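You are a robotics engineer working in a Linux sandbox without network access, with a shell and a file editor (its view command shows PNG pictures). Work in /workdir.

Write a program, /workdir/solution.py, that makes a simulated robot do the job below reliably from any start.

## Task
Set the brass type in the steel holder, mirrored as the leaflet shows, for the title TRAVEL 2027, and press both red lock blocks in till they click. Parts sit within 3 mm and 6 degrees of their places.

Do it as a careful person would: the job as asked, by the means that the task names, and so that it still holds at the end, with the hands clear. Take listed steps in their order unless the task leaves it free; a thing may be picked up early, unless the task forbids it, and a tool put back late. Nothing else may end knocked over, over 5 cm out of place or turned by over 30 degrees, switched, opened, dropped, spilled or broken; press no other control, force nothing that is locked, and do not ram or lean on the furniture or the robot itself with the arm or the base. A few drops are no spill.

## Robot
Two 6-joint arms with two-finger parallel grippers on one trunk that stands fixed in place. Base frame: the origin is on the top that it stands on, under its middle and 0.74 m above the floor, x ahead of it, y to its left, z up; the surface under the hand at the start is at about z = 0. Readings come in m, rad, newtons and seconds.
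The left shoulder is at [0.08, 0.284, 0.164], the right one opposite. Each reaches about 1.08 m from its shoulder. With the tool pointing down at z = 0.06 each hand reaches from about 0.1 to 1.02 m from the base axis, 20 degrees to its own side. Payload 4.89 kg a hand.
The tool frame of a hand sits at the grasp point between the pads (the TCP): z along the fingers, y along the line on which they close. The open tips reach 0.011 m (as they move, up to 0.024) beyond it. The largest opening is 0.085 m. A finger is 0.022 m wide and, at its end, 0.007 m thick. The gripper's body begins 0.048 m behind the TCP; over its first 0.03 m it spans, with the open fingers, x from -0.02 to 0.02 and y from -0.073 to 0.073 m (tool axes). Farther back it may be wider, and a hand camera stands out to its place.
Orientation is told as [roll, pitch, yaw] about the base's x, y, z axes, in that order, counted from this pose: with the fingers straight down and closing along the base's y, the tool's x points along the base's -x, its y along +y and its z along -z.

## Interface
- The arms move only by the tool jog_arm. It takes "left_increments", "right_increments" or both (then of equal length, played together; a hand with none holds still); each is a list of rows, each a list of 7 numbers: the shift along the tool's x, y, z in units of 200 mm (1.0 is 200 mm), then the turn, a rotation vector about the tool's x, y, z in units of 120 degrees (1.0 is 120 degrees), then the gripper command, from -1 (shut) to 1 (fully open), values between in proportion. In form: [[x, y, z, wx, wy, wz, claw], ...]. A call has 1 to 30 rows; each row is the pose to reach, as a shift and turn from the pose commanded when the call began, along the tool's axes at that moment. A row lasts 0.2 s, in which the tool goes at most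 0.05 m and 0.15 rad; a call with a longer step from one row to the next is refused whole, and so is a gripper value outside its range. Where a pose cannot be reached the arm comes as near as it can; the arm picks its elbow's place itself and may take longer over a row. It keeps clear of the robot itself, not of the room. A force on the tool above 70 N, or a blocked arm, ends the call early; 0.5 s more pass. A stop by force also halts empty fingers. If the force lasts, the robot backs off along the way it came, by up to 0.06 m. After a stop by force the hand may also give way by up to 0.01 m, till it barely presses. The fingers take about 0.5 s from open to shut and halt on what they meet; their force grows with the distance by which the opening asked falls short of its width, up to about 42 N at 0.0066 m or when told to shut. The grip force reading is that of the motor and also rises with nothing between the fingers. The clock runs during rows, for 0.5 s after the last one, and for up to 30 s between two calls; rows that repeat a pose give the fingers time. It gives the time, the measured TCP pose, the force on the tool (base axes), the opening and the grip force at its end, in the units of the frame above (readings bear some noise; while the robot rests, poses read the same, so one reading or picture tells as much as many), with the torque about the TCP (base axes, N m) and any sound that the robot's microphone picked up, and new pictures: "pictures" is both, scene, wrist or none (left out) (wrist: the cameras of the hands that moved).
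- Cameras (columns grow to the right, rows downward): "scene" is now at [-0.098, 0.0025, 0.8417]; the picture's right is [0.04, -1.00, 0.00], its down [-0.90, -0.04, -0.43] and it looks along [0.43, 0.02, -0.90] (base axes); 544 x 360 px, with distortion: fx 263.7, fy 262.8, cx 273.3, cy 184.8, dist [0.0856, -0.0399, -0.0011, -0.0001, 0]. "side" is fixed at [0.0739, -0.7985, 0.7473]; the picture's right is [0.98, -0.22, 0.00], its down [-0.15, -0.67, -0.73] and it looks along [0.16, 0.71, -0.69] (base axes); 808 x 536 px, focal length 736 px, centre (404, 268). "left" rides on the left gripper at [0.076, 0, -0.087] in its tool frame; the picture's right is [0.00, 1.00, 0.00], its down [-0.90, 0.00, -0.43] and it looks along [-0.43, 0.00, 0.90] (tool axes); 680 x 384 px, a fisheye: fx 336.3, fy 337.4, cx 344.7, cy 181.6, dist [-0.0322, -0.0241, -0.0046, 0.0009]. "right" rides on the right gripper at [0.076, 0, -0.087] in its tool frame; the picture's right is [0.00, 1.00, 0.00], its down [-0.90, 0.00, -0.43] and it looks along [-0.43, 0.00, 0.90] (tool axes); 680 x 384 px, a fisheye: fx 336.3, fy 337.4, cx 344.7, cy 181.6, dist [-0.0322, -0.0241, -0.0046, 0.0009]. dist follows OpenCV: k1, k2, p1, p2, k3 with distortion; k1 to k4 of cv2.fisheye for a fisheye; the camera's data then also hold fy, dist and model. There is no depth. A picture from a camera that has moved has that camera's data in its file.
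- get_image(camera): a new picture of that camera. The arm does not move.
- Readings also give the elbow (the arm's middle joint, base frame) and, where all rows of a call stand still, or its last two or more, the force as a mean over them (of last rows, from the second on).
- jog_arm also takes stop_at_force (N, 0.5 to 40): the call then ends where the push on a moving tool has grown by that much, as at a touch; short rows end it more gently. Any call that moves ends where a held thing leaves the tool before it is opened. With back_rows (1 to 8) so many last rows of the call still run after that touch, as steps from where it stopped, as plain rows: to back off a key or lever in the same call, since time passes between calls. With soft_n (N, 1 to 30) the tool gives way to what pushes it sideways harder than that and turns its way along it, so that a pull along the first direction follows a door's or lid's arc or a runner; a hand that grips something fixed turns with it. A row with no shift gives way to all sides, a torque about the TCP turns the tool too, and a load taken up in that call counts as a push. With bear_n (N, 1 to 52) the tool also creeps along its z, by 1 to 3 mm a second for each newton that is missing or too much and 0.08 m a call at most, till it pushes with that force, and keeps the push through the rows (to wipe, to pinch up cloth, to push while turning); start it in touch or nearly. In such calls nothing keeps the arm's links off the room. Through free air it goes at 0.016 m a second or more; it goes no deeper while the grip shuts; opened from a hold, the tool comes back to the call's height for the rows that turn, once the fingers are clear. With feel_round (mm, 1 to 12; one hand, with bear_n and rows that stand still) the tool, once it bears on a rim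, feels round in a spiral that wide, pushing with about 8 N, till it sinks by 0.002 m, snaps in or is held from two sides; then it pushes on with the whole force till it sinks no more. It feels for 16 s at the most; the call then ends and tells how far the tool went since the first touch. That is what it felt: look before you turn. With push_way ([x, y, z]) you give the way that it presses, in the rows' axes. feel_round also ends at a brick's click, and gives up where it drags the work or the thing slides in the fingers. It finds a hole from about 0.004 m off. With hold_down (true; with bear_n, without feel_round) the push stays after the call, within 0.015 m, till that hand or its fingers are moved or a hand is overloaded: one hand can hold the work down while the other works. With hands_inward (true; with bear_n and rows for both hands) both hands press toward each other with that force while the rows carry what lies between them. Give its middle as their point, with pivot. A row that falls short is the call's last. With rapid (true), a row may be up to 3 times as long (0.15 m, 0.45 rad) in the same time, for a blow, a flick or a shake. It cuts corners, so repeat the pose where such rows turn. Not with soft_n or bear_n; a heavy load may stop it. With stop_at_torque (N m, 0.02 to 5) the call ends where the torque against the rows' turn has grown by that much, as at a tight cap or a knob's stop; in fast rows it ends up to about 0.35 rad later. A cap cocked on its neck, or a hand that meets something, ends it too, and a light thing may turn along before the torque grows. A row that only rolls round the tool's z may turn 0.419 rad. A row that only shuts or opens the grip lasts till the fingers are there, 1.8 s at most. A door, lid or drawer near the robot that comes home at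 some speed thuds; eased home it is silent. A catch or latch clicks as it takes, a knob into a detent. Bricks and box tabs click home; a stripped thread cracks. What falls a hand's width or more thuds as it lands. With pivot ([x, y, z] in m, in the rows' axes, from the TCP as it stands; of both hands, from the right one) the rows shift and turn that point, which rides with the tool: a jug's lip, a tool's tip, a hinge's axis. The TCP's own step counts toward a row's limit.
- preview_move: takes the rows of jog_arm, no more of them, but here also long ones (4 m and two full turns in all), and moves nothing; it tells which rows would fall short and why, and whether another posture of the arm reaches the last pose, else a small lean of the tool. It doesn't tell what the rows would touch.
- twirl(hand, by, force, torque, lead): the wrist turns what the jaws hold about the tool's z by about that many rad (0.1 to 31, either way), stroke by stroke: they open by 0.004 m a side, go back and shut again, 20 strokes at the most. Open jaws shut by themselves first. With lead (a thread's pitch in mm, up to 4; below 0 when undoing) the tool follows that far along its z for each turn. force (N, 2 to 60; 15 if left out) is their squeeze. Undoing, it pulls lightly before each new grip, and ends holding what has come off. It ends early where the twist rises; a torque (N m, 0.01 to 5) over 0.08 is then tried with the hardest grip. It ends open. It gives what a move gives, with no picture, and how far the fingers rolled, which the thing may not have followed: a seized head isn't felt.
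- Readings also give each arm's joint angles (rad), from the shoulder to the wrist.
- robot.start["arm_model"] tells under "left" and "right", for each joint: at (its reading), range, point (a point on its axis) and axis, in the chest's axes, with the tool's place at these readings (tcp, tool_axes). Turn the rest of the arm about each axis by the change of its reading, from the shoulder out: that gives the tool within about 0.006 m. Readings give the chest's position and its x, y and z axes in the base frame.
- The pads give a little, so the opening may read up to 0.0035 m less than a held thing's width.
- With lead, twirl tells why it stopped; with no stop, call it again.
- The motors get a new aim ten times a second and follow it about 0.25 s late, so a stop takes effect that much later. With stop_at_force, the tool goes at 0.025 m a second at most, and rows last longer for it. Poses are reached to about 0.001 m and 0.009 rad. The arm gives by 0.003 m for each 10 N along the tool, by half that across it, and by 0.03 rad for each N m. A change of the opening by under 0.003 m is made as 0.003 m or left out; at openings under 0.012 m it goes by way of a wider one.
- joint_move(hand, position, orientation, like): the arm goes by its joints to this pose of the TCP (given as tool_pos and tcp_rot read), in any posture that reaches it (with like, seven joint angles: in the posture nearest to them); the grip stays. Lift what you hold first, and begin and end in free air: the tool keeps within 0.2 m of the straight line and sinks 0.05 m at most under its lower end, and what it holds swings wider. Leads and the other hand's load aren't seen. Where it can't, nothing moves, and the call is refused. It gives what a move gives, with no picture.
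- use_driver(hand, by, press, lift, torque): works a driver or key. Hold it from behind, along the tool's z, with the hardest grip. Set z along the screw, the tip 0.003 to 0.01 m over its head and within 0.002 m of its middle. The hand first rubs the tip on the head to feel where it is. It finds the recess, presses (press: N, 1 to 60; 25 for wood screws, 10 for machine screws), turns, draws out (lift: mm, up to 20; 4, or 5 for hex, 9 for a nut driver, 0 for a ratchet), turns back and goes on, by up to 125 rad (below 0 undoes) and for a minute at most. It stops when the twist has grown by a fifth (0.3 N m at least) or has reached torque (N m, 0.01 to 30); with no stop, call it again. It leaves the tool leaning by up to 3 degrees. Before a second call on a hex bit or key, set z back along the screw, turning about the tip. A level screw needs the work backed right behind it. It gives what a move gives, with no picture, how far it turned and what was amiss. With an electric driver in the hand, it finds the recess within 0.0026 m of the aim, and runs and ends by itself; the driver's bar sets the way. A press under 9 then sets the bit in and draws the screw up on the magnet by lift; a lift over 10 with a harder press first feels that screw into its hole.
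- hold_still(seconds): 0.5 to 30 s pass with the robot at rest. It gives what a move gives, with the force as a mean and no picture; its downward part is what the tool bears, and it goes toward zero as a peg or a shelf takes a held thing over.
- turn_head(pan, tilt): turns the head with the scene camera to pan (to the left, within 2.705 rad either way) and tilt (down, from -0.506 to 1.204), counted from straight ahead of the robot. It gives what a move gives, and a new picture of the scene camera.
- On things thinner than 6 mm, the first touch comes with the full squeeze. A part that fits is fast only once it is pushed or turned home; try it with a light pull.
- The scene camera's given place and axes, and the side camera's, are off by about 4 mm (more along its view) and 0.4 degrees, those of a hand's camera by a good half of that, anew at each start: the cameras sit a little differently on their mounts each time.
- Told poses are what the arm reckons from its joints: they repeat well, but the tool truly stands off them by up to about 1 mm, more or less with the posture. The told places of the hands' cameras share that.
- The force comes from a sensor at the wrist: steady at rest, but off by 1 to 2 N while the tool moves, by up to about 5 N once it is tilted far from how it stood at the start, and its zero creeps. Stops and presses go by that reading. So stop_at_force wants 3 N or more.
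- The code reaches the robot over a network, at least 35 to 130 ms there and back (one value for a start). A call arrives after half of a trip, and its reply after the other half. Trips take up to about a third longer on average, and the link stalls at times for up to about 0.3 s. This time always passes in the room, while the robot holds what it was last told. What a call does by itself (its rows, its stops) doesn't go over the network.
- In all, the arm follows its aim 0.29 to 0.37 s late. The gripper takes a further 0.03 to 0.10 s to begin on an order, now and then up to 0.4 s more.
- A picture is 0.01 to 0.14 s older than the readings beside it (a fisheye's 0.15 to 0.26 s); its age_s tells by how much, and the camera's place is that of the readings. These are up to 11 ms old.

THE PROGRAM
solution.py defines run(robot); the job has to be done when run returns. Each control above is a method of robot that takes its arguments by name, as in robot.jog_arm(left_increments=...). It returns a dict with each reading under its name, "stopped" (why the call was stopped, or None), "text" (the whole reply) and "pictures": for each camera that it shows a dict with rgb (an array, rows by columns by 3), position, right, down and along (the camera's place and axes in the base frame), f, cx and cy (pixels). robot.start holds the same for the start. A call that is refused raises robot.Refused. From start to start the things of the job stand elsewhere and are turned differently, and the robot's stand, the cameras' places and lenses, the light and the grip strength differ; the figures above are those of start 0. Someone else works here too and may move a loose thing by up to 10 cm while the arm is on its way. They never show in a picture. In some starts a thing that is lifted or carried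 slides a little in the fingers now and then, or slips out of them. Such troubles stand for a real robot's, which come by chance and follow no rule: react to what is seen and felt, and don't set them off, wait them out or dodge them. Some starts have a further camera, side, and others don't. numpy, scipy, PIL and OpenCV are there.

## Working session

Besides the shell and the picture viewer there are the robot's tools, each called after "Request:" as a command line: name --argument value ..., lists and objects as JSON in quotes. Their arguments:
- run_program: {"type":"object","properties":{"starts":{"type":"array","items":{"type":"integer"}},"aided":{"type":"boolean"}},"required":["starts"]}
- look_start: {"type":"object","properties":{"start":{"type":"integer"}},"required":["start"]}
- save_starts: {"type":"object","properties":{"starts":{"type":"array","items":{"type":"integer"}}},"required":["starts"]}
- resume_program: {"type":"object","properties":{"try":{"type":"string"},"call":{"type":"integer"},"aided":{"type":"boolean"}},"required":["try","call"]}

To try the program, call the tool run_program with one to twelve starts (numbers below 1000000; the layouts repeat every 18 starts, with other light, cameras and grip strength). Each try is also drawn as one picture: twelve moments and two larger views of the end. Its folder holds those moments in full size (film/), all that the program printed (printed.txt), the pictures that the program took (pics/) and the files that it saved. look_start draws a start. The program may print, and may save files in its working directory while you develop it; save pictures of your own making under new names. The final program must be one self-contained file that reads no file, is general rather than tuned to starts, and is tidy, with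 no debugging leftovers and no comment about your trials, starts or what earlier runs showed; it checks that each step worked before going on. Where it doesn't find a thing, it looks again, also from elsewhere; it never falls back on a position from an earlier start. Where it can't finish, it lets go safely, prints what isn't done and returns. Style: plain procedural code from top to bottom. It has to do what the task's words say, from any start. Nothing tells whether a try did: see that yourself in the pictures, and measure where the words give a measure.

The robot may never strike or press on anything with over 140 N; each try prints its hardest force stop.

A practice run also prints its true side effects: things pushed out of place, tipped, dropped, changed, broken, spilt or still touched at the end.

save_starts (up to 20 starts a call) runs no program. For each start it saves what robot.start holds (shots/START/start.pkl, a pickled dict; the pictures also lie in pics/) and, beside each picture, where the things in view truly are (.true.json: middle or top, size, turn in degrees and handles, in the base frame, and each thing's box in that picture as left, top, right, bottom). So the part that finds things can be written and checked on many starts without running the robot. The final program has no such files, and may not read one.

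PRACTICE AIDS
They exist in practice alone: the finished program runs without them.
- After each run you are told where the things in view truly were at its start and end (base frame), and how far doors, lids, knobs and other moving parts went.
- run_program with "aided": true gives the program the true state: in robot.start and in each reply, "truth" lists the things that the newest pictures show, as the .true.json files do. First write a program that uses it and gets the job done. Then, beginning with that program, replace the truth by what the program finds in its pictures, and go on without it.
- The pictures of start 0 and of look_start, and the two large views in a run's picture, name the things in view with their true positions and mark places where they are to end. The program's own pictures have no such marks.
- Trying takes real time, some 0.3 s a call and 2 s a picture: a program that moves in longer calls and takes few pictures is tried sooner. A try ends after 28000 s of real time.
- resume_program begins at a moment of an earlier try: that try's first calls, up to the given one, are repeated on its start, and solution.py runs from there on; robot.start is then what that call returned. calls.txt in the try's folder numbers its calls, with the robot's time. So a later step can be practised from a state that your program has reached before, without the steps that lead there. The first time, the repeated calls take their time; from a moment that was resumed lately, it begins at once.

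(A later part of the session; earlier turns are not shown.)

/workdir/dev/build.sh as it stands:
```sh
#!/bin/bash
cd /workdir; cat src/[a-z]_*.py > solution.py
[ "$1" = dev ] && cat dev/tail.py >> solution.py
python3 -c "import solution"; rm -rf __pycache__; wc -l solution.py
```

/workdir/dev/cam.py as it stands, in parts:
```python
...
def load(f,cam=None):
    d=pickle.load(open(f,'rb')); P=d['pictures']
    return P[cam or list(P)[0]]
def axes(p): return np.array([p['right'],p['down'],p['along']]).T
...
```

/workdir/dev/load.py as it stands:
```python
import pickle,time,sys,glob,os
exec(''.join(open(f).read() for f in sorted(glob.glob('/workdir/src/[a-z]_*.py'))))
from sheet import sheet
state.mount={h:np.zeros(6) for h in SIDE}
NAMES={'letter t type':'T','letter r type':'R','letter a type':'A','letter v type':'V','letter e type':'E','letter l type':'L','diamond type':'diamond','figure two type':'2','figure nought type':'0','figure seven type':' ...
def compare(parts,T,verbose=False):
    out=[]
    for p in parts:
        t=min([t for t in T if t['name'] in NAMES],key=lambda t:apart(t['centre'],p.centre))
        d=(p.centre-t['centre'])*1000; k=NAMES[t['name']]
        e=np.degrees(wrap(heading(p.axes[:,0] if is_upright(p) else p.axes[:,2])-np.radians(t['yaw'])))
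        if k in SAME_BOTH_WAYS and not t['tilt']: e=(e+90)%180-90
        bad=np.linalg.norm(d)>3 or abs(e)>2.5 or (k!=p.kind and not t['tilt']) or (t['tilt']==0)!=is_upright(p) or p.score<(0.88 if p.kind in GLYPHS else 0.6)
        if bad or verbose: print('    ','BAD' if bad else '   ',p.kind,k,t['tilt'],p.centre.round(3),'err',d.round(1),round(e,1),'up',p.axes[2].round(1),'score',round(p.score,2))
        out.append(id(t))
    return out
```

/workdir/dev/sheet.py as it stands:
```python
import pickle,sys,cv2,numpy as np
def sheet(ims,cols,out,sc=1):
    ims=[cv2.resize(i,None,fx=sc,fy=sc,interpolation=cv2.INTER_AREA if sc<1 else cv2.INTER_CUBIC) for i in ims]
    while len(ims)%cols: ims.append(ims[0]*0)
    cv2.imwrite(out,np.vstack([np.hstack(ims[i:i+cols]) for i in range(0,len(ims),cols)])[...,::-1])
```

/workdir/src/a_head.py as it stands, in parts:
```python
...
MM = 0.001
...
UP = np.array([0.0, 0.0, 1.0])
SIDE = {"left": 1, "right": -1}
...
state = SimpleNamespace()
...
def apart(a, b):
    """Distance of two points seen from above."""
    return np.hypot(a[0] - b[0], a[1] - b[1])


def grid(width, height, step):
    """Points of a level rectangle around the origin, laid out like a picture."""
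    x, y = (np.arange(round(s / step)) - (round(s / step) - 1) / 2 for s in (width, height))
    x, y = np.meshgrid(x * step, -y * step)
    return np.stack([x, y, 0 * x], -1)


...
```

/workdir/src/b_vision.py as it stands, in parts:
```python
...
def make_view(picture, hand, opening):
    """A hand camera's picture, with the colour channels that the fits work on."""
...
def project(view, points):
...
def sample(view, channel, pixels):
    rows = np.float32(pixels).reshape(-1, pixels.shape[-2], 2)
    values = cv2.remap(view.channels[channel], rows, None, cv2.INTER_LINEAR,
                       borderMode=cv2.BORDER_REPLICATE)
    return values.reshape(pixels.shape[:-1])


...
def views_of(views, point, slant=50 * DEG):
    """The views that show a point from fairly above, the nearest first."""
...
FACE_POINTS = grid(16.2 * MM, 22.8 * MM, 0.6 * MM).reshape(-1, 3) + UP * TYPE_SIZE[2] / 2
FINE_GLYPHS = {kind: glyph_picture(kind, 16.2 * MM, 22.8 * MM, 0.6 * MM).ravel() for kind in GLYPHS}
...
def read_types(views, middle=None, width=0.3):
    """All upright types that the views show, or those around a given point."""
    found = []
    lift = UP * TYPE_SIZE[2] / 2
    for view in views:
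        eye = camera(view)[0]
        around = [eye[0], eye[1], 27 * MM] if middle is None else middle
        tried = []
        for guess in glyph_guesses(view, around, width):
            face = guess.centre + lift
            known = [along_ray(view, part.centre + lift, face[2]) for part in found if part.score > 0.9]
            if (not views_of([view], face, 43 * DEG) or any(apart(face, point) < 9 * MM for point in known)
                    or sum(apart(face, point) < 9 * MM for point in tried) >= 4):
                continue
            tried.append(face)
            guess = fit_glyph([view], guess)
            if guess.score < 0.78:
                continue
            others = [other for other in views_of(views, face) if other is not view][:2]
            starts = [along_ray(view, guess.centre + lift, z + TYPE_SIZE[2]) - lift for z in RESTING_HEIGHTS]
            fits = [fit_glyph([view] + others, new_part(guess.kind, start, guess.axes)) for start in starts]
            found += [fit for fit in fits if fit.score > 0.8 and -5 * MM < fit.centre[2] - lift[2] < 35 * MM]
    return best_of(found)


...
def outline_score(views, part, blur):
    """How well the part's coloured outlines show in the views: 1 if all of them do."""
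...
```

```bash
cd /workdir/dev; cat > t9.py <<'E'
from load import *
M=pickle.load(open('mounts.pkl','rb'))
ims=[];tr=[]
for s in [1,6,9,11,12,13]:
    F=pickle.load(open(f'../runs/009_start{s}/data.pkl','rb'))
    for h in SIDE:
        state.mount[h]=M[s,h]
        V=[make_view(d['pic'],h,d['g']) for d in F['D'] if d['tag']=='survey' and d['hand']==h]
        for p in read_types(V):
            t=min([t for t in F['T'] if t['name'] in NAMES],key=lambda t:apart(t['centre'],p.centre))
            vs=views_of(V,p.centre+UP*.0115)
            if not vs: print('noview'); continue
            v=vs[0]; x=sample(v,'glyph',project(v,p.centre+FACE_POINTS@p.axes.T)); g=FINE_GLYPHS[p.kind]
            ratio=np.median(x[g>0.8])/np.median(x[g<0.1])
            if apart(t['centre'],p.centre)<0.006 and NAMES[t['name']]==p.kind: tr.append((ratio,p.score,len(vs))); continue
            print(s,p.kind,p.centre.round(3),round(p.score,2),round(ratio,2),len(vs))
            uv=project(v,p.centre+UP*.0115+grid(.05,.05,.00025)@p.axes.T).astype(np.float32)
            ims.append(cv2.remap(v.picture['rgb'],uv,None,cv2.INTER_CUBIC))
print(np.percentile(tr,[0,5,25,50],axis=0).round(2),len(tr))
sheet(ims,7,'/tmp/a.png')
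E
python3 t9.py
```

```text
11 L [0.293 0.251 0.046] 0.81 1.35 1
12 L [ 0.381 -0.149  0.008] 0.84 1.42 1
12 L [ 0.365 -0.142  0.028] 0.83 1.41 1
13 L [ 0.373 -0.348  0.014] 0.85 1.43 1
13 L [ 0.354 -0.344  0.039] 0.84 1.43 1
13 L [ 0.374 -0.221  0.011] 0.82 1.36 1
13 L [ 0.357 -0.219  0.033] 0.8 1.36 1
[[1.56 0.81 1.  ]
 [1.71 0.9  1.  ]
 [1.89 0.94 2.  ]
 [2.   0.95 2.  ]] 65
```

View /tmp/a.png

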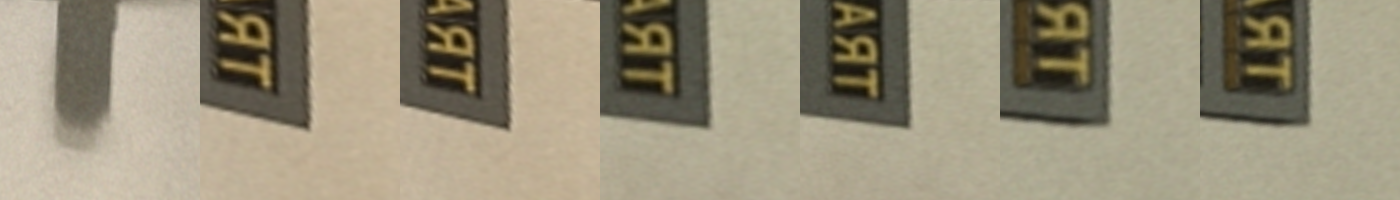

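```bash
cd /workdir/src; python3 - <<'E'
s=open('b_vision.py').read()
s=s.replace("""            found += [fit for fit in fits if fit.score > 0.8 and -5 * MM < fit.centre[2] - lift[2] < 35 * MM]
""","""            found += [fit for fit in fits if -5 * MM < fit.centre[2] - lift[2] < 35 * MM and (
                fit.score > 0.92 or fit.score > 0.8 and outline_score([view] + others, fit, 3) > 0.2)]
""")
open('b_vision.py','w').write(s)
E
cd ../dev; python3 t9.py 2>&1 | head -12; ./build.sh dev
```

```text
Traceback (most recent call last):
  File "/workdir/dev/t9.py", line 9, in <module>
    for p in read_types(V):
             ~~~~~~~~~~^^^
  File "<string>", line 411, in read_types
  File "<string>", line 469, in outline_score
  File "<string>", line 179, in sample
ValueError: cannot reshape array of size 0 into shape (0,2)
1250 solution.py
```

Request:
run_program --starts '[0,1,5]' --aided true

```text
start 0: the program ran to its end; ended at 778 s after 486 calls; force stops 0; side effects: sort t is still touched; picture: runs/012_start0/film.png
truly, at the start (base frame, m): steel type holder middle [0.195, -0.033, 0.015], turned 91.0 degrees; letter t type middle [0.221, 0.164, 0.02], turned -90.0 degrees; letter r type middle [0.228, -0.327, 0.02], turned -90.0 degrees; letter a type middle [0.159, 0.216, 0.02], turned -90.0 degrees; letter v type middle [0.228, -0.223, 0.02], turned -90.0 degrees; letter e type middle [0.254, 0.317, 0.012], turned -179.0 degrees; letter l type middle [0.166, -0.275, 0.02], turned -90.0 degrees; diamond type middle [0.228, -0.275, 0.02], turned -90.0 degrees; figure two type middle [0.217, 0.31, 0.012], turned 75.0 degrees; figure nought type middle [0.221, 0.216, 0.02], turned -90.0 degrees; figure two type middle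 [0.228, -0.171, 0.02], turned -90.0 degrees; figure seven type middle [0.222, -0.368, 0.012], turned 160.0 degrees; diamond type middle [0.221, 0.112, 0.02], turned -90.0 degrees; red lock block middle [0.159, 0.268, 0.021], turned -90.0 degrees; red lock block middle [0.166, -0.327, 0.021], turned -90.0 degrees; type leaflet middle [0.435, -0.018, 0.133], turned -102.0 degrees
truly, at the end (base frame, m): steel type holder middle [0.195, -0.033, 0.015], turned 91.0 degrees; letter t type middle [-0.243, 0.64, 0.474], turned -15.0 degrees; letter r type middle [0.228, -0.327, 0.02], turned -90.0 degrees; letter a type middle [0.159, 0.216, 0.02], turned -90.0 degrees; letter v type middle [0.228, -0.223, 0.02], turned -90.0 degrees; letter e type middle [0.254, 0.317, 0.012], turned -179.0 degrees; letter l type middle [0.166, -0.275, 0.02], turned -90.0 degrees; diamond type middle [0.228, -0.275, 0.02], turned -90.0 degrees; figure two type middle [0.217, 0.31, 0.012], turned 75.0 degrees; figure nought type middle [0.221, 0.216, 0.02], turned -90.0 degrees; figure two type middle [0.228, -0.171, 0.02], turned -90.0 degrees; figure seven type middle [0.222, -0.368, 0.012], turned 160.0 degrees; diamond type middle [0.221, 0.112, 0.02], turned -90.0 degrees; red lock block middle [0.159, 0.268, 0.021], turned -90.0 degrees; red lock block middle [0.166, -0.327, 0.021], turned -90.0 degrees
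.5] y-154.8 up[-0.  0.  1.] s0.97
 680.8 l   touch([ -0.  -0. -19.]) -> 0.0000
 683.2 l insert(slot:T)
         fit_holder 1 H[219.  -33.8] -268.86 n29 sh0.72 d [ 0.4 -0.5  1.9] 
 689.2 l   refit(view, T[195.2  19.6  71.2] y91.1 up[0. 0. 1.] s0.00) -> T[194.1  16.5  71.2] y91.0 up[0. 0. 1.] s0.97
While setting the T: the T has shifted in the fingers; trying again.
 690.2 l set_down([0.4363, 0.0873, 0.7854, -0.3491, 3.5779, 3.2289, 3.9270, 2.7925], 0.0000)
 699.3 l   touch([ -0.  -0. -21.]) -> 0.0058
 701.7 l pick(T[ 69.7 144.8  11.5] y-155.2 up[ 0. -0.  1.] s0.00, 0.4331, 0, 0.0030)
 703.5 l   refit(view, T[ 69.7 144.8  11.5] y-155.2 up[ 0. -0.  1.] s0.00) -> T[ 69.5 144.9  11.5] y-154.5 up[ 0. -0.  1.] s0.97
 706.1 l   touch([ -0.  -0. -19.]) -> 0.0000
 708.5 l insert(slot:T)
         fit_holder 1 H[218.9 -33.5] -268.83 n31 sh0.78 d [ 0.3 -0.2  2.4] 
 714.5 l   refit(view, T[195.5  19.   71.3] y91.1 up[-0. -0.  1.] s0.00) -> T[194.1  16.2  71.3] y90.8 up[-0. -0.  1.] s0.97
While setting the T: the T has shifted in the fingers; trying again.
 715.6 l set_down([0.4363, 0.0873, 0.7854, -0.3491, 3.5779, 3.2289, 3.9270, 2.7925], 0.0000)
 724.6 l   touch([ -0.  -0. -21.]) -> 0.0061
 727.0 l pick(T[ 70.1 144.4  11.5] y-155.0 up[-0.  0.  1.] s0.00, 0.4359, 0, 0.0030)
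 728.7 l   refit(view, T[ 70.1 144.4  11.5] y-155.0 up[-0.  0.  1.] s0.00) -> T[ 70.2 144.5  11.5] y-155.1 up[-0.  0.  1.] s0.98
 731.3 l   touch([ -0.  -0. -19.]) -> 0.0000
 733.8 l insert(slot:T)
         fit_holder 1 H[218.9 -33.4] -268.83 n28 sh0.70 d [ 0.3 -0.1  2.3] 
 739.8 l   refit(view, T[195.3  19.4  71.6] y91.0 up[-0.  0.  1.] s0.00) -> T[194.1  16.9  71.6] y90.8 up[-0.  0.  1.] s0.98
While setting the T: the T has shifted in the fingers; trying again.
 740.8 l set_down([0.4363, 0.0873, 0.7854, -0.3491, 3.5779, 3.2289, 3.9270, 2.7925], 0.0000)
 750.0 l   touch([ -0.  -0. -21.]) -> 0.0061
 752.6 l pick(T[ 69.8 144.7  11.5] y-155.1 up[-0.  0.  1.] s0.00, 0.4344, 0, 0.0030)
 754.2 l   refit(view, T[ 69.8 144.7  11.5] y-155.1 up[-0.  0.  1.] s0.00) -> T[ 69.6 144.8  11.5] y-154.5 up[-0.  0.  1.] s0.97
 756.9 l   touch([ -0.  -0. -19.]) -> 0.0000
 759.2 l insert(slot:T)
         fit_holder 1 H[218.8 -33.8] -268.87 n31 sh0.78 d [ 0.2 -0.5  1.6] 
 765.3 l   refit(view, T[195.2  18.7  70.9] y91.3 up[-0. -0.  1.] s0.00) -> T[193.8  15.4  70.9] y91.3 up[-0. -0.  1.] s0.97
While setting the T: the T has shifted in the fingers; trying again.
Not done: the T and what follows it.
real 892.8737666606903

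start 1: the program crashed; ended at 126 s after 64 calls; force stops 0; side effects: none; picture: runs/012_start1/film.png
truly, at the start (base frame, m): steel type holder middle [0.2, -0.09, 0.015], turned -79.0 degrees; letter t type middle [0.115, 0.131, 0.009], turned -179.0 degrees; letter r type middle [0.221, -0.378, 0.02], turned -90.0 degrees; letter a type middle [0.172, 0.165, 0.02], turned -91.0 degrees; letter v type middle [0.259, -0.322, 0.012], turned 169.0 degrees; letter e type middle [0.235, 0.216, 0.02], turned -91.0 degrees; letter l type middle [0.159, -0.326, 0.02], turned -90.0 degrees; diamond type middle [0.221, -0.326, 0.02], turned -90.0 degrees; figure two type middle [0.171, 0.113, 0.02], turned -91.0 degrees; figure nought type middle [0.162, 0.269, 0.012], turned -82.0 degrees; figure two type middle [0.221, -0.222, 0.02], turned -90.0 degrees; figure seven type middle [0.159, -0.274, 0.02], turned -90.0 degrees; diamond type middle [0.232, 0.06, 0.02], turned -91.0 degrees; red lock block middle [0.173, 0.217, 0.021], turned -91.0 degrees; red lock block middle [0.228, -0.43, 0.013], turned -17.0 degrees; type leaflet middle [0.439, -0.068, 0.133], turned -89.0 degrees
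truly, at the end (base frame, m): steel type holder middle [0.2, -0.09, 0.015], turned -79.0 degrees; letter t type middle [0.115, 0.131, 0.009], turned -179.0 degrees; letter r type middle [0.221, -0.378, 0.02], turned -90.0 degrees; letter a type middle [0.172, 0.165, 0.02], turned -91.0 degrees; letter v type middle [0.259, -0.322, 0.012], turned 169.0 degrees; letter e type middle [0.235, 0.216, 0.02], turned -91.0 degrees; letter l type middle [0.159, -0.326, 0.02], turned -90.0 degrees; diamond type middle [0.221, -0.326, 0.02], turned -90.0 degrees; figure two type middle [0.171, 0.113, 0.02], turned -91.0 degrees; figure nought type middle [0.162, 0.269, 0.012], turned -82.0 degrees; figure two type middle [0.221, -0.222, 0.02], turned -90.0 degrees; figure seven type middle [0.159, -0.274, 0.02], turned -90.0 degrees; diamond type middle [0.232, 0.06, 0.02], turned -91.0 degrees; red lock block middle [0.173, 0.217, 0.021], turned -91.0 degrees; red lock block middle [0.228, -0.43, 0.013], turned -17.0 degrees; right type case middle [0.19, -0.3, 0.006], turned -90.0 degrees
  29.8 r survey()
  43.2 r locate_holder(7 views)
         fit_holder 4 H[175.4 -93.8] -78.78 n431 sh0.93 d [-1.6  1.4  0.2] [ 1.1  0.4 -1.1 -2.   1.5 -0. ]
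  60.4 r   take_note(7 views) -> [diamond[232.8  60.7  19.5] y89.1 up[0. 0. 1.] s0.98, 2[ 221.5 -221.4   19.5] y-90.2 up[0. 0. 1.] s0.98, 0[162.4 269.8  11.5] y97.7 up[0. 0. 1.] s0.97, E[235.2 217.1  19.5] y-90.8 up[0. 0. 1.] s0.97, 2[171.7 113.6  19.5] y-91.5 up[0. 0. 1.] s0.97, A[172.5 165.7  19.5] y-91.2 up[0. 0. 1.] s0.96, lock[173.3 217.7  21. ] y88.8 up[0. 0. 1.] s0.78, brass[114.5 131.8   9. ] y-176.5 up[-1.  0.  0.] s0.52]
  60.4 r change_hands()
  93.8 l survey()
 107.1 l locate_holder(7 views)
         fit_holder 4 H[176.4 -93.8] -78.75 n404 sh0.90 d [ 1.7 -0.6 -5.1] [ 2.3  0.6 -1.  -4.1  0.1 -0. ]
real 128.95768022537231
Traceback (most recent call last):
  File "solution.py", line 1248, in run
    try: _run(robot)
         ~~~~^^^^^^^
  File "solution.py", line 1195, in run
    survey()
    ~~~~~~^^
  File "solution.py", line 1222, in w
    r=fn(*a,**k)
  File "solution.py", line 828, in survey
    take_note(views)
    ~~~~~~~~~^^^^^^^
  File "solution.py", line 1222, in w
    r=fn(*a,**k)
  File "solution.py", line 812, in take_note
    types = read_types(views) if middle is None else read_types(views[:4], middle, 0.08)
            ~~~~~~~~~~^^^^^^^
  File "solution.py", line 411, in read_types
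    fit.score > 0.92 or fit.score > 0.8 and outline_score([view] + others, fit, 3) > 0.2)]
                                            ~~~~~~~~~~~~~^^^^^^^^^^^^^^^^^^^^^^^^^
  File "solution.py", line 469, in outline_score
    contrast = (sample(view, channel, inner) - sample(view, channel, outer)).mean(0)
                ~~~~~~^^^^^^^^^^^^^^^^^^^^^^
  File "solution.py", line 179, in sample
    rows = np.float32(pixels).reshape(-1, pixels.shape[-2], 2)
ValueError: cannot reshape array of size 0 into shape (0,2)

start 5: the program crashed; ended at 1221 s after 544 calls; force stops 0; side effects: quoin is still touched; picture: runs/012_start5/film.png
truly, at the start (base frame, m): steel type holder middle [0.156, 0.034, 0.015], turned 95.0 degrees; letter t type middle [0.232, 0.36, 0.012], turned -145.0 degrees; letter r type middle [0.221, -0.278, 0.02], turned -90.0 degrees; letter a type middle [0.159, 0.266, 0.02], turned -90.0 degrees; letter v type middle [0.221, -0.174, 0.02], turned -90.0 degrees; letter e type middle [0.165, 0.36, 0.012], turned 57.0 degrees; letter l type middle [0.121, -0.299, 0.012], turned 7.0 degrees; diamond type middle [0.221, -0.226, 0.02], turned -90.0 degrees; figure two type middle [0.258, 0.276, 0.012], turned 172.0 degrees; figure nought type middle [0.257, 0.213, 0.012], turned -2.0 degrees; figure two type middle [0.166, -0.329, 0.012], turned -105.0 degrees; figure seven type middle [0.159, -0.174, 0.02], turned -90.0 degrees; diamond type middle [0.221, 0.162, 0.02], turned -90.0 degrees; red lock block middle [0.159, 0.318, 0.021], turned -90.0 degrees; red lock block middle [0.159, -0.278, 0.021], turned -90.0 degrees; type leaflet middle [0.433, 0.095, 0.133], turned -95.0 degrees
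truly, at the end (base frame, m): steel type holder middle [0.22, 0.024, 0.015], turned 96.0 degrees; letter t type middle [0.217, 0.081, 0.03], turned 96.0 degrees; letter r type middle [0.219, 0.063, 0.03], turned 96.0 degrees; letter a type middle [0.221, 0.045, 0.03], turned 96.0 degrees; letter v type middle [0.223, 0.027, 0.03], turned 96.0 degrees; letter e type middle [0.225, 0.009, 0.03], turned 96.0 degrees; letter l type middle [0.227, -0.008, 0.03], turned 96.0 degrees; diamond type middle [0.221, -0.226, 0.02], turned -90.0 degrees; figure two type middle [0.258, 0.276, 0.012], turned 172.0 degrees; figure nought type middle [0.257, 0.213, 0.012], turned -2.0 degrees; figure two type middle [0.166, -0.329, 0.012], turned -105.0 degrees; figure seven type middle [0.159, -0.174, 0.02], turned -90.0 degrees; diamond type middle [0.221, 0.164, 0.02], turned -91.0 degrees; red lock block middle [0.22, -0.082, 0.468], turned -137.0 degrees; red lock block middle [0.229, -0.03, 0.032], turned -84.0 degrees
        fit_holder 1 H[244.2  28.1] -263.78 n55 sh0.92 d [-0.1  1.  -0.3] 
1118.3 r   refit(view, lock[228.1 -28.8  68.1] y96.3 up[ 0. -0.  1.] s0.00) -> lock[227.1 -28.6  68.1] y97.6 up[ 0. -0.  1.] s0.50
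1120.4 r   touch([ -0.   -0.  -28.5]) -> 0.0285
1137.7     jog {'bear_n': 8, 'feel_round': 3} [229.1 -33.2  86.9] w 0.0163 None []
1154.7     jog {'bear_n': 8, 'feel_round': 3} [230.1 -35.1  86.4] w 0.0168 None []
While setting the lock: the lock did not go into the channel; trying again.
While setting the lock: the arm did not get to its aim (out of reach); trying again.
1156.6 r set_down([-0.4363, -0.0873, -0.7854, 0.3491, 2.7053, 3.0543, 2.3562, 3.4907], -0.0040)
1165.4 r   touch([ -0.  -0. -21.]) -> 0.0059
1167.7 r pick(lock[  71.1 -145.6   13. ] y-23.7 up[ 0. -0.  1.] s0.00, -0.4134, 0, 0.0030)
1169.1 r   refit(view, lock[  71.1 -145.6   13. ] y-23.7 up[ 0. -0.  1.] s0.00) -> lock[  71.6 -145.9   13. ] y-25.1 up[ 0. -0.  1.] s0.83
1171.8 r   touch([ -0.  -0. -19.]) -> 0.0000
1174.1 r insert(slot:lock)
         fit_holder 1 H[244.1  27.9] -263.77 n58 sh0.97 d [-0.2  0.9 -0.2] 
1180.2 r   refit(view, lock[229.  -29.4  67.9] y96.1 up[-0. -0.  1.] s0.00) -> lock[228.4 -29.6  67.7] y99.3 up[-0. -0.  1.] s0.47
1182.3 r   touch([ -0.   -0.  -28.5]) -> 0.0285
1199.7     jog {'bear_n': 8, 'feel_round': 3} [231.5 -28.6  86.8] w 0.0163 None []
1216.6     jog {'bear_n': 8, 'feel_round': 3} [231.8 -26.3  86.7] w 0.0163 None []
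While setting the lock: the lock did not go into the channel; trying again.
Not done: the lock and what follows it.
real 1693.4603998661041
Traceback (most recent call last):
  File "solution.py", line 1248, in run
    try: _run(robot)
         ~~~~^^^^^^^
  File "solution.py", line 1202, in run
    park()
    ~~~~^^
  File "solution.py", line 722, in park
    move(stops + arc(middle_yaw(stops[-1]), side * 2.88))
    ~~~~^^^^^^^^^^^^^^^^^^^^^^^^^^^^^^^^^^^^^^^^^^^^^^^^^
  File "solution.py", line 679, in move
    jog(path[:18])
    ~~~^^^^^^^^^^^
  File "solution.py", line 1239, in jog
    try: r=_jog(path,**o)
           ~~~~^^^^^^^^^^
  File "solution.py", line 670, in jog
    raise Hitch(f"the arm did not get to its aim ({reply['stopped'] or 'out of reach'})")
<run_path>.Hitch: the arm did not get to its aim (out of reach)
```

```bash
cd /workdir; wc -l src/*; head -40 runs/012_start0/printed.txt | cut -c1-260
```

```text
  122 src/a_head.py
  410 src/b_vision.py
  212 src/c_motion.py
  458 src/d_task.py
 1202 total
  29.5 r survey()
  43.9 r locate_holder(7 views)
         fit_holder 4 H[220.3 -31.6] -268.78 n424 sh0.89 d [ 0.6 -3.3  1. ] [-0.7 -2.  -5.8 -3.8 -0.8 -0. ]
  60.7 r   take_note(7 views) -> [V[ 228.7 -222.3   19.5] y-89.6 up[0. 0. 1.] s0.98, diamond[221.  112.2  19.5] y90.0 up[0. 0. 1.] s0.98, 2[ 228.4 -170.4   19.5] y-89.8 up[0. 0. 1.] s0.97, 0[220.9 216.1  19.5] y90.6 up[0. 0. 1.] s0.97, 2[216.8 310.5  11.5] y75
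  60.7 r change_hands()
  93.9 l survey()
 108.4 l locate_holder(7 views)
         fit_holder 4 H[218.6 -33.3] -268.97 n384 sh0.91 d [ 2.8 -0.5  0.9] [1.9 0.3 2.  0.8 2.6 0. ]
 127.6 l   take_note(7 views) -> [T[219.5 162.9  19.5] y-89.9 up[0. 0. 1.] s0.99, diamond[ 226.3 -275.3   19.5] y90.3 up[0. 0. 1.] s0.99, A[157.6 215.4  19.5] y-89.9 up[0. 0. 1.] s0.99, 0[219.5 215.4  19.5] y90.1 up[0. 0. 1.] s0.98, L[ 164.6 -275.3   19.5] y-8
 135.5 l pick(T[219.5 162.9  19.5] y-89.9 up[0. 0. 1.] s0.99, 1.5731, 0, 0.0030)
 146.5 l   refit(view, T[219.5 162.9  19.5] y-89.9 up[0. 0. 1.] s0.99) -> T[219.9 163.5  19.5] y-90.1 up[0. 0. 1.] s0.97
 149.1 l   touch([ -0.  -0. -19.]) -> 0.0000
 151.5 l insert(slot:T)
         fit_holder 1 H[218.8 -33.5] -268.91 n23 sh0.57 d [ 0.2 -0.2  0.9] 
 158.5 l   refit(view, T[195.9  19.1  71.5] y90.9 up[-0.  0.  1.] s0.00) -> T[194.4  16.8  71.5] y91.3 up[-0.  0.  1.] s0.96
While setting the T: the T has shifted in the fingers; trying again.
 159.5 l set_down([0.4363, 0.0873, 0.7854, -0.3491, 3.5779, 3.2289, 3.9270, 2.7925], 0.0000)
 168.5 l   touch([ -0.  -0. -21.]) -> 0.0055
 170.9 l pick(T[ 70.2 144.4  11.5] y-155.2 up[ 0. -0.  1.] s0.00, 0.4326, 0, 0.0030)
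 172.6 l   refit(view, T[ 70.2 144.4  11.5] y-155.2 up[ 0. -0.  1.] s0.00) -> T[ 69.4 143.8  11.5] y-155.0 up[ 0. -0.  1.] s0.98
 175.2 l   touch([ -0.  -0. -19.]) -> 0.0000
 177.6 l insert(slot:T)
         fit_holder 1 H[218.9 -33.8] -268.76 n28 sh0.70 d [ 0.3 -0.5  3.5] 
 183.6 l   refit(view, T[195.9  19.3  71.4] y91.1 up[-0. -0.  1.] s0.00) -> T[194.6  16.1  71.4] y91.0 up[-0. -0.  1.] s0.97
While setting the T: the T has shifted in the fingers; trying again.
 184.7 l set_down([0.4363, 0.0873, 0.7854, -0.3491, 3.5779, 3.2289, 3.9270, 2.7925], 0.0000)
 193.7 l   touch([ -0.  -0. -21.]) -> 0.0060
 196.1 l pick(T[ 70.  144.5  11.5] y-155.2 up[-0. -0.  1.] s0.00, 0.4334, 0, 0.0030)
 197.8 l   refit(view, T[ 70.  144.5  11.5] y-155.2 up[-0. -0.  1.] s0.00) -> T[ 70.4 144.3  11.5] y-154.7 up[-0. -0.  1.] s0.97
 200.4 l   touch([ -0.  -0. -19.]) -> 0.0000
 202.8 l insert(slot:T)
         fit_holder 1 H[219.2 -33.6] -268.75 n26 sh0.65 d [ 0.6 -0.3  3.7] 
 208.9 l   refit(view, T[196.   19.6  71.5] y91.1 up[-0.  0.  1.] s0.00) -> T[194.9  16.6  71.5] y91.0 up[-0.  0.  1.] s0.97
While setting the T: the T has shifted in the fingers; trying again.
 209.9 l set_down([0.4363, 0.0873, 0.7854, -0.3491, 3.5779, 3.2289, 3.9270, 2.7925], 0.0000)
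 219.1 l   touch([ -0.  -0. -21.]) -> 0.0058
 221.5 l pick(T[ 70.6 144.3  11.5] y-155.1 up[-0.  0.  1.] s0.00, 0.4349, 0, 0.0030)
 223.2 l   refit(view, T[ 70.6 144.3  11.5] y-155.1 up[-0.  0.  1.] s0.00) -> T[ 70.4 144.5  11.5] y-154.6 up[-0.  0.  1.] s0.97
 225.8 l   touch([ -0.  -0. -19.]) -> 0.0000
 228.2 l insert(slot:T)
```

```bash
cd /workdir; head -150 runs/012_start5/printed.txt | cut -c1-190 | grep -v "touch(\[ -0.  -0. -19.\]) -> 0.0000"
```

```text
  29.5 r survey()
  42.8 r locate_holder(7 views)
         fit_holder 4 H[184.  38.] -264.47 n59 sh0.13 d [ 2.4  1.7 12.4] [ 1.5 -0.8  9.  -0.2  0.3  0. ]
         fit_holder 4 H[244.3  27. ] -263.76 n274 sh0.84 d [ 1.8 -1.1 -0.6] [ 1.3  0.3 -0.6 -2.8  0.2  0. ]
  59.8 r   take_note(7 views) -> [diamond[ 220.6 -225.8   25.3] y90.4 up[0. 0. 1.] s0.99, V[ 220.7 -174.4   22.6] y-90.1 up[0. 0. 1.] s0.98, diamond[220.4 161.6  19.5] y89.8 up[0. 0. 1.] s0.
  59.8 r change_hands()
  92.6 l survey()
 105.9 l locate_holder(7 views)
         fit_holder 4 H[244.7  28.1] -263.83 n362 sh0.87 d [0.6 0.9 2.9] [ 0.9 -0.1  2.8 -0.7  0.9  0. ]
 125.2 l   take_note(7 views) -> [diamond[220.9 164.5  25.5] y89.9 up[0. 0. 1.] s0.98, diamond[ 220.8 -225.3   19.5] y90.0 up[0. 0. 1.] s0.97, 0[256.3 214.3  15.3] y-1.6 up[0. 0. 1.] s0.97, 
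 133.1 l change_hands()
 159.8 r pick(T[231.5 360.2  11.5] y-145.4 up[0. 0. 1.] s0.93, 0.6044, 0, 0.0030)
 163.7 r   refit(view, T[231.5 360.2  11.5] y-145.4 up[0. 0. 1.] s0.93) -> T[231.9 360.5  11.5] y-145.5 up[0. 0. 1.] s0.98
 168.5 r insert(slot:T)
         fit_holder 1 H[244.5  27. ] -263.89 n27 sh0.68 d [ 0.1  0.  -2.3] 
 174.2 r   refit(view, T[216.8  77.4  71.8] y96.5 up[-0. -0.  1.] s0.00) -> T[216.4  76.6  71.8] y96.4 up[-0. -0.  1.] s0.96
 177.6 r   touch([ -0.   -0.  -28.5]) -> 0.0013
 180.2 r   touch([-0.6  6.   0. ], 4, 0.0015) -> 0.0025
 182.7 r   refit(view, T[216.5  81.4  29.5] y96.1 up[0. 0. 1.] s0.00) -> T[216.1  80.5  29.5] y95.8 up[0. 0. 1.] s0.99
 183.7 r change_hands()
 210.1 l pick(R[ 220.9 -277.1   19.5] y-90.2 up[0. 0. 1.] s0.95, -1.5742, 0, 0.0030)
 213.5 l   refit(view, R[ 220.9 -277.1   19.5] y-90.2 up[0. 0. 1.] s0.95) -> R[ 220.7 -277.6   19.5] y-90.2 up[0. 0. 1.] s0.96
While setting the R: the arm did not get to its aim (out of reach); trying again.
 215.5 l pick(R[ 220.9 -277.1   19.5] y-90.2 up[0. 0. 1.] s0.95, -1.5742, 0, 0.0030)
 216.9 l   refit(view, R[ 220.9 -277.1   19.5] y-90.2 up[0. 0. 1.] s0.95) -> R[ 221.  -277.7   19.5] y-90.5 up[0. 0. 1.] s0.97
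 221.8 l insert(slot:R)
         fit_holder 1 H[244.5  28.1] -263.81 n33 sh0.80 d [-0.2 -0.   0.3] 
 228.9 l   refit(view, R[218.6  60.5  69.6] y96.0 up[ 0. -0.  1.] s0.00) -> R[217.9  63.4  69.6] y96.4 up[ 0. -0.  1.] s0.96
While setting the R: the R has shifted in the fingers; trying again.
 229.9 l set_down([0.4363, 0.0873, 0.7854, -0.3491, 3.5779, 3.2289, 3.9270, 2.7925], 0.0000)
 236.6 l   touch([ -0.  -0. -21.]) -> 0.0059
 238.9 l pick(R[ 70.5 145.1  11.5] y25.1 up[-0. -0.  1.] s0.00, 3.5800, 0, 0.0030)
 247.3 l   refit(view, R[ 70.5 145.1  11.5] y25.1 up[-0. -0.  1.] s0.00) -> R[ 69.6 146.7  11.5] y24.9 up[-0. -0.  1.] s0.95
 252.2 l insert(slot:R)
         fit_holder 1 H[244.9  27.7] -263.97 n38 sh0.60 d [ 0.3 -0.4 -2.5] 
 256.1 l   refit(view, R[219.5  60.8  71.9] y95.9 up[-0.  0.  1.] s0.00) -> R[219.3  61.6  71.9] y95.8 up[-0.  0.  1.] s0.95
 259.4 l   touch([ -0.   -0.  -28.5]) -> 0.0015
 261.8 l   touch([-0.6  6.   0. ], 4, 0.0015) -> 0.0035
 263.6 l   touch([-0.4  3.5  0. ], 9, 0.0015) -> 0.0034
 266.1 l   refit(view, R[219.   64.1  29.5] y96.0 up[0. 0. 1.] s0.00) -> R[219.1  63.5  29.5] y95.9 up[0. 0. 1.] s0.96
 267.1 l change_hands()
While setting the A: the arm did not get to its aim (out of reach); trying again.
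 285.0 r pick(A[158.6 265.8  19.5] y-90.2 up[0. 0. 1.] s0.97, 1.5666, 0, 0.0030)
 294.1 r   refit(view, A[158.6 265.8  19.5] y-90.2 up[0. 0. 1.] s0.97) -> A[158.5 266.5  19.5] y-90.0 up[0. 0. 1.] s0.97
 299.0 r insert(slot:A)
         fit_holder 1 H[244.4  26.4] -263.93 n49 sh0.75 d [ 0.1 -0.6 -2.9] 
 305.9 r   refit(view, A[221.3  41.6  70.7] y96.3 up[ 0. -0.  1.] s0.00) -> A[220.7  41.2  70.7] y96.3 up[ 0. -0.  1.] s0.96
 308.8 r   touch([ -0.   -0.  -28.5]) -> 0.0000
 311.5 r   touch([-0.6  6.   0. ], 4, 0.0015) -> 0.0021
 314.5 r   refit(view, A[220.3  45.   29.5] y96.1 up[0. 0. 1.] s0.00) -> A[220.4  44.7  29.5] y96.1 up[0. 0. 1.] s0.99
 315.5 r pick(V[ 220.9 -173.    19.5] y-90.0 up[0. 0. 1.] s0.95, -1.5711, 0, 0.0030)
 318.5 r   refit(view, V[ 220.9 -173.    19.5] y-90.0 up[0. 0. 1.] s0.95) -> V[ 220.5 -174.2   19.5] y-90.1 up[0. 0. 1.] s0.98
 323.4 r insert(slot:V)
         fit_holder 1 H[244.1  27.6] -263.79 n65 sh0.80 d [-0.2  0.6 -0.5] 
 330.5 r   refit(view, V[223.2  24.1  71.1] y96.1 up[ 0. -0.  1.] s0.00) -> V[223.   24.4  71.1] y96.6 up[ 0. -0.  1.] s0.94
 333.4 r   touch([ -0.   -0.  -28.5]) -> 0.0000
 335.9 r   touch([-0.6  6.   0. ], 4, 0.0015) -> 0.0024
 339.0 r   refit(view, V[221.9  28.2  29.5] y96.2 up[0. 0. 1.] s0.00) -> V[222.5  28.2  29.5] y96.4 up[0. 0. 1.] s0.98
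 339.9 r move_aside(E[164.5 359.   11.5] y57.8 up[0. 0. 1.] s0.94)
 339.9 r pick(E[164.5 359.   11.5] y57.8 up[0. 0. 1.] s0.94, 2.5793, -0.2094)
 344.1 r   refit(view, E[164.5 359.   11.5] y57.8 up[0. 0. 1.] s0.94) -> E[164.2 360.1  11.5] y57.6 up[0. 0. 1.] s0.94
 348.9 r set_down([1.1345, 1.4835, 0.7854, 1.9199, 4.2761, 4.6251, 3.9270, 5.0615], -0.2094)
 356.6 r   touch([ -0.  -0. -21.]) -> 0.0065
 359.9 r pick(E[ 70.8 144.9  11.5] y-25.2 up[ 0. -0.  1.] s0.00, -0.4405, 0, 0.0030)
 366.1 r   refit(view, E[ 70.8 144.9  11.5] y-25.2 up[ 0. -0.  1.] s0.00) -> E[ 70.8 143.8  11.5] y-24.9 up[ 0. -0.  1.] s0.98
 371.0 r insert(slot:E)
         fit_holder 1 H[244.   27.7] -263.71 n68 sh0.92 d [-0.3  0.7  0.8] 
 377.1 r   refit(view, E[225.1   5.7  71.4] y96.1 up[-0.  0.  1.] s0.00) -> E[224.8   6.   71.4] y95.5 up[-0.  0.  1.] s0.94
 380.4 r   touch([ -0.   -0.  -28.5]) -> 0.0016
 382.9 r   touch([-0.7  6.   0. ], 4, 0.0015) -> 0.0024
 385.4 r   refit(view, E[223.8  10.4  29.5] y96.3 up[0. 0. 1.] s0.00) -> E[223.9   9.9  29.5] y96.6 up[0. 0. 1.] s0.98
 386.4 r change_hands()
 410.3 l move_aside(L[ 120.2 -298.1   11.5] y7.0 up[0. 0. 1.] s0.94)
 410.3 l pick(L[ 120.2 -298.1   11.5] y7.0 up[0. 0. 1.] s0.94, 4.8349, 0.0000)
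 414.3 l   refit(view, L[ 120.2 -298.1   11.5] y7.0 up[0. 0. 1.] s0.94) -> L[ 120.5 -298.4   11.5] y7.5 up[0. 0. 1.] s0.98
While setting the L: the arm did not get to its aim (out of reach); trying again.
 420.1 l set_down([0.4363, 0.0873, 0.7854, -0.3491, 3.5779, 3.2289, 3.9270, 2.7925], 0.0020)
 429.1 l   touch([ -0.  -0. -21.]) -> 0.0062
 431.4 l pick(L[  70.5 -145.5   11.5] y115.2 up[-0. -0.  1.] s0.00, 5.1524, 0, 0.0030)
 437.6 l   refit(view, L[  70.5 -145.5   11.5] y115.2 up[-0. -0.  1.] s0.00) -> L[  71.2 -144.4   11.5] y115.7 up[-0. -0.  1.] s0.97
 442.5 l insert(slot:L)
         fit_holder 1 H[244.6  28.1] -263.94 n29 sh0.72 d [-0.1 -0.  -2.1] 
 445.4 l   refit(view, L[227.3 -11.4  70.4] y96.1 up[0. 0. 1.] s0.00) -> L[227.3 -12.2  70.4] y95.9 up[0. 0. 1.] s0.94
 448.6 l   touch([ -0.   -0.  -28.5]) -> 0.0014
 451.2 l   touch([-0.6  6.   0. ], 4, 0.0015) -> 0.0028
 454.3 l   refit(view, L[226.2  -7.   29.5] y96.1 up[0. 0. 1.] s0.00) -> L[226.5  -8.   29.5] y96.8 up[0. 0. 1.] s0.97
 455.2 l pick(lock[ 158.9 -276.9   21. ] y89.9 up[0. 0. 1.] s0.73, 4.7105, 0, 0.0030)
 458.5 l   refit(view, lock[ 158.9 -276.9   21. ] y89.9 up[0. 0. 1.] s0.73) -> lock[ 158.4 -277.3   21. ] y91.8 up[0. 0. 1.] s0.80
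 463.6 l insert(slot:lock)
         fit_holder 1 H[244.8  27.9] -263.68 n50 sh0.91 d [ 0.1 -0.2  2.5] 
 466.5 l   refit(view, lock[228.9 -27.4  68.1] y96.3 up[0. 0. 1.] s0.00) -> lock[229.2 -28.1  68. ] y94.7 up[0. 0. 1.] s0.56
 469.7 l   touch([ -0.   -0.  -28.5]) -> 0.0029
 472.2 l   refit(view, lock[228.8 -28.2  31. ] y96.3 up[0. 0. 1.] s0.00) -> None
While setting the lock: the lock does not sit in its place; trying again.
 473.2 l change_hands()
 496.8 r pick(lock[158.9 317.6  21. ] y89.4 up[0. 0. 1.] s0.74, 1.5597, 0, 0.0030)
 500.3 r   refit(view, lock[158.9 317.6  21. ] y89.4 up[0. 0. 1.] s0.74) -> lock[159.1 320.6  21. ] y89.4 up[0. 0. 1.] s0.78
 505.2 r insert(slot:lock)
         fit_holder 1 H[244.1  27.7] -263.74 n56 sh0.92 d [-0.3  0.7  0.4] 
 508.6 r   refit(view, lock[229.  -30.   69.1] y96.3 up[-0.  0.  1.] s0.00) -> lock[228.2 -29.9  69. ] y97.4 up[-0.  0.  1.] s0.47
 510.6 r   touch([ -0.   -0.  -28.5]) -> 0.0285
 527.9     jog {'bear_n': 8, 'feel_round': 3} [230.3 -35.1  85.5] w 0.0168 None []
 544.9     jog {'bear_n': 8, 'feel_round': 3} [231.3 -37.9  85.2] w 0.0168 None []
While setting the lock: the lock did not go into the channel; trying again.
While setting the lock: the arm did not get to its aim (out of reach); trying again.
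 546.8 r set_down([-0.4363, -0.0873, -0.7854, 0.3491, 2.7053, 3.0543, 2.3562, 3.4907], -0.0000)
 555.7 r   touch([ -0.  -0. -21.]) -> 0.0057
 558.0 r pick(lock[  70.2 -146.2   13. ] y-23.9 up[0. 0. 1.] s0.00, -0.4164, 0, 0.0030)
 559.5 r   refit(view, lock[  70.2 -146.2   13. ] y-23.9 up[0. 0. 1.] s0.00) -> lock[  70.2 -146.4   13. ] y-23.3 up[0. 0. 1.] s0.81
 564.4 r insert(slot:lock)
         fit_holder 1 H[244.4  28. ] -263.79 n56 sh0.93 d [ 0.1  1.  -0.6] 
 570.3 r   refit(view, lock[228.  -29.1  68. ] y96.2 up[-0.  0.  1.] s0.00) -> lock[227.8 -29.1  68. ] y96.5 up[-0.  0.  1.] s0.48
 572.3 r   touch([ -0.   -0.  -28.5]) -> 0.0285
 589.7     jog {'bear_n': 8, 'feel_round': 3} [228.6 -27.9  86.5] w 0.0163 None []
 606.6     jog {'bear_n': 8, 'feel_round': 3} [227.3 -26.3  86.5] w 0.0163 None []
While setting the lock: the lock did not go into the channel; trying again.
While setting the lock: the arm did not get to its aim (out of reach); trying again.
 608.5 r set_down([-0.4363, -0.0873, -0.7854, 0.3491, 2.7053, 3.0543, 2.3562, 3.4907], 0.0070)
 617.4 r   touch([ -0.  -0. -21.]) -> 0.0062
 619.7 r pick(lock[  67.8 -143.5   13. ] y-25.1 up[-0.  0.  1.] s0.00, -0.4376, 0, 0.0030)
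 621.2 r   refit(view, lock[  67.8 -143.5   13. ] y-25.1 up[-0.  0.  1.] s0.00) -> lock[  67.1 -143.3   13. ] y-30.8 up[-0.  0.  1.] s0.85
 626.1 r insert(slot:lock)
         fit_holder 1 H[244.1  28. ] -263.61 n54 sh0.90 d [-0.2  1.   2.7] 
 632.2 r   refit(view, lock[229.3 -28.9  68.6] y96.0 up[-0. -0.  1.] s0.00) -> lock[228.9 -28.9  68.6] y99.7 up[-0. -0.  1.] s0.47
 634.4 r   touch([ -0.   -0.  -28.5]) -> 0.0285
 651.9     jog {'bear_n': 8, 'feel_round': 3} [229.5 -32.8  86.9] w 0.0163 None []
 668.9     jog {'bear_n': 8, 'feel_round': 3} [230.7 -35.   86.9] w 0.0163 None []
While setting the lock: the lock did not go into the channel; trying again.
While setting the lock: the arm did not get to its aim (out of reach); trying again.
 670.8 r set_down([-0.4363, -0.0873, -0.7854, 0.3491, 2.7053, 3.0543, 2.3562, 3.4907], -0.0020)
 679.8 r   touch([ -0.  -0. -21.]) -> 0.0057
 682.1 r pick(lock[  69.5 -144.9   13. ] y-21.5 up[-0. -0.  1.] s0.00, -0.3744, 0, 0.0030)
 683.6 r   refit(view, lock[  69.5 -144.9   13. ] y-21.5 up[-0. -0.  1.] s0.00) -> lock[  69.5 -144.9   13. ] y-25.4 up[-0. -0.  1.] s0.83
 688.5 r insert(slot:lock)
         fit_holder 1 H[244.  28.] -263.70 n58 sh0.97 d [-0.3  1.   1.1] 
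 694.6 r   refit(view, lock[228.5 -28.7  68. ] y96.2 up[-0. -0.  1.] s0.00) -> lock[227.6 -28.6  67.8] y96.0 up[-0. -0.  1.] s0.47
```

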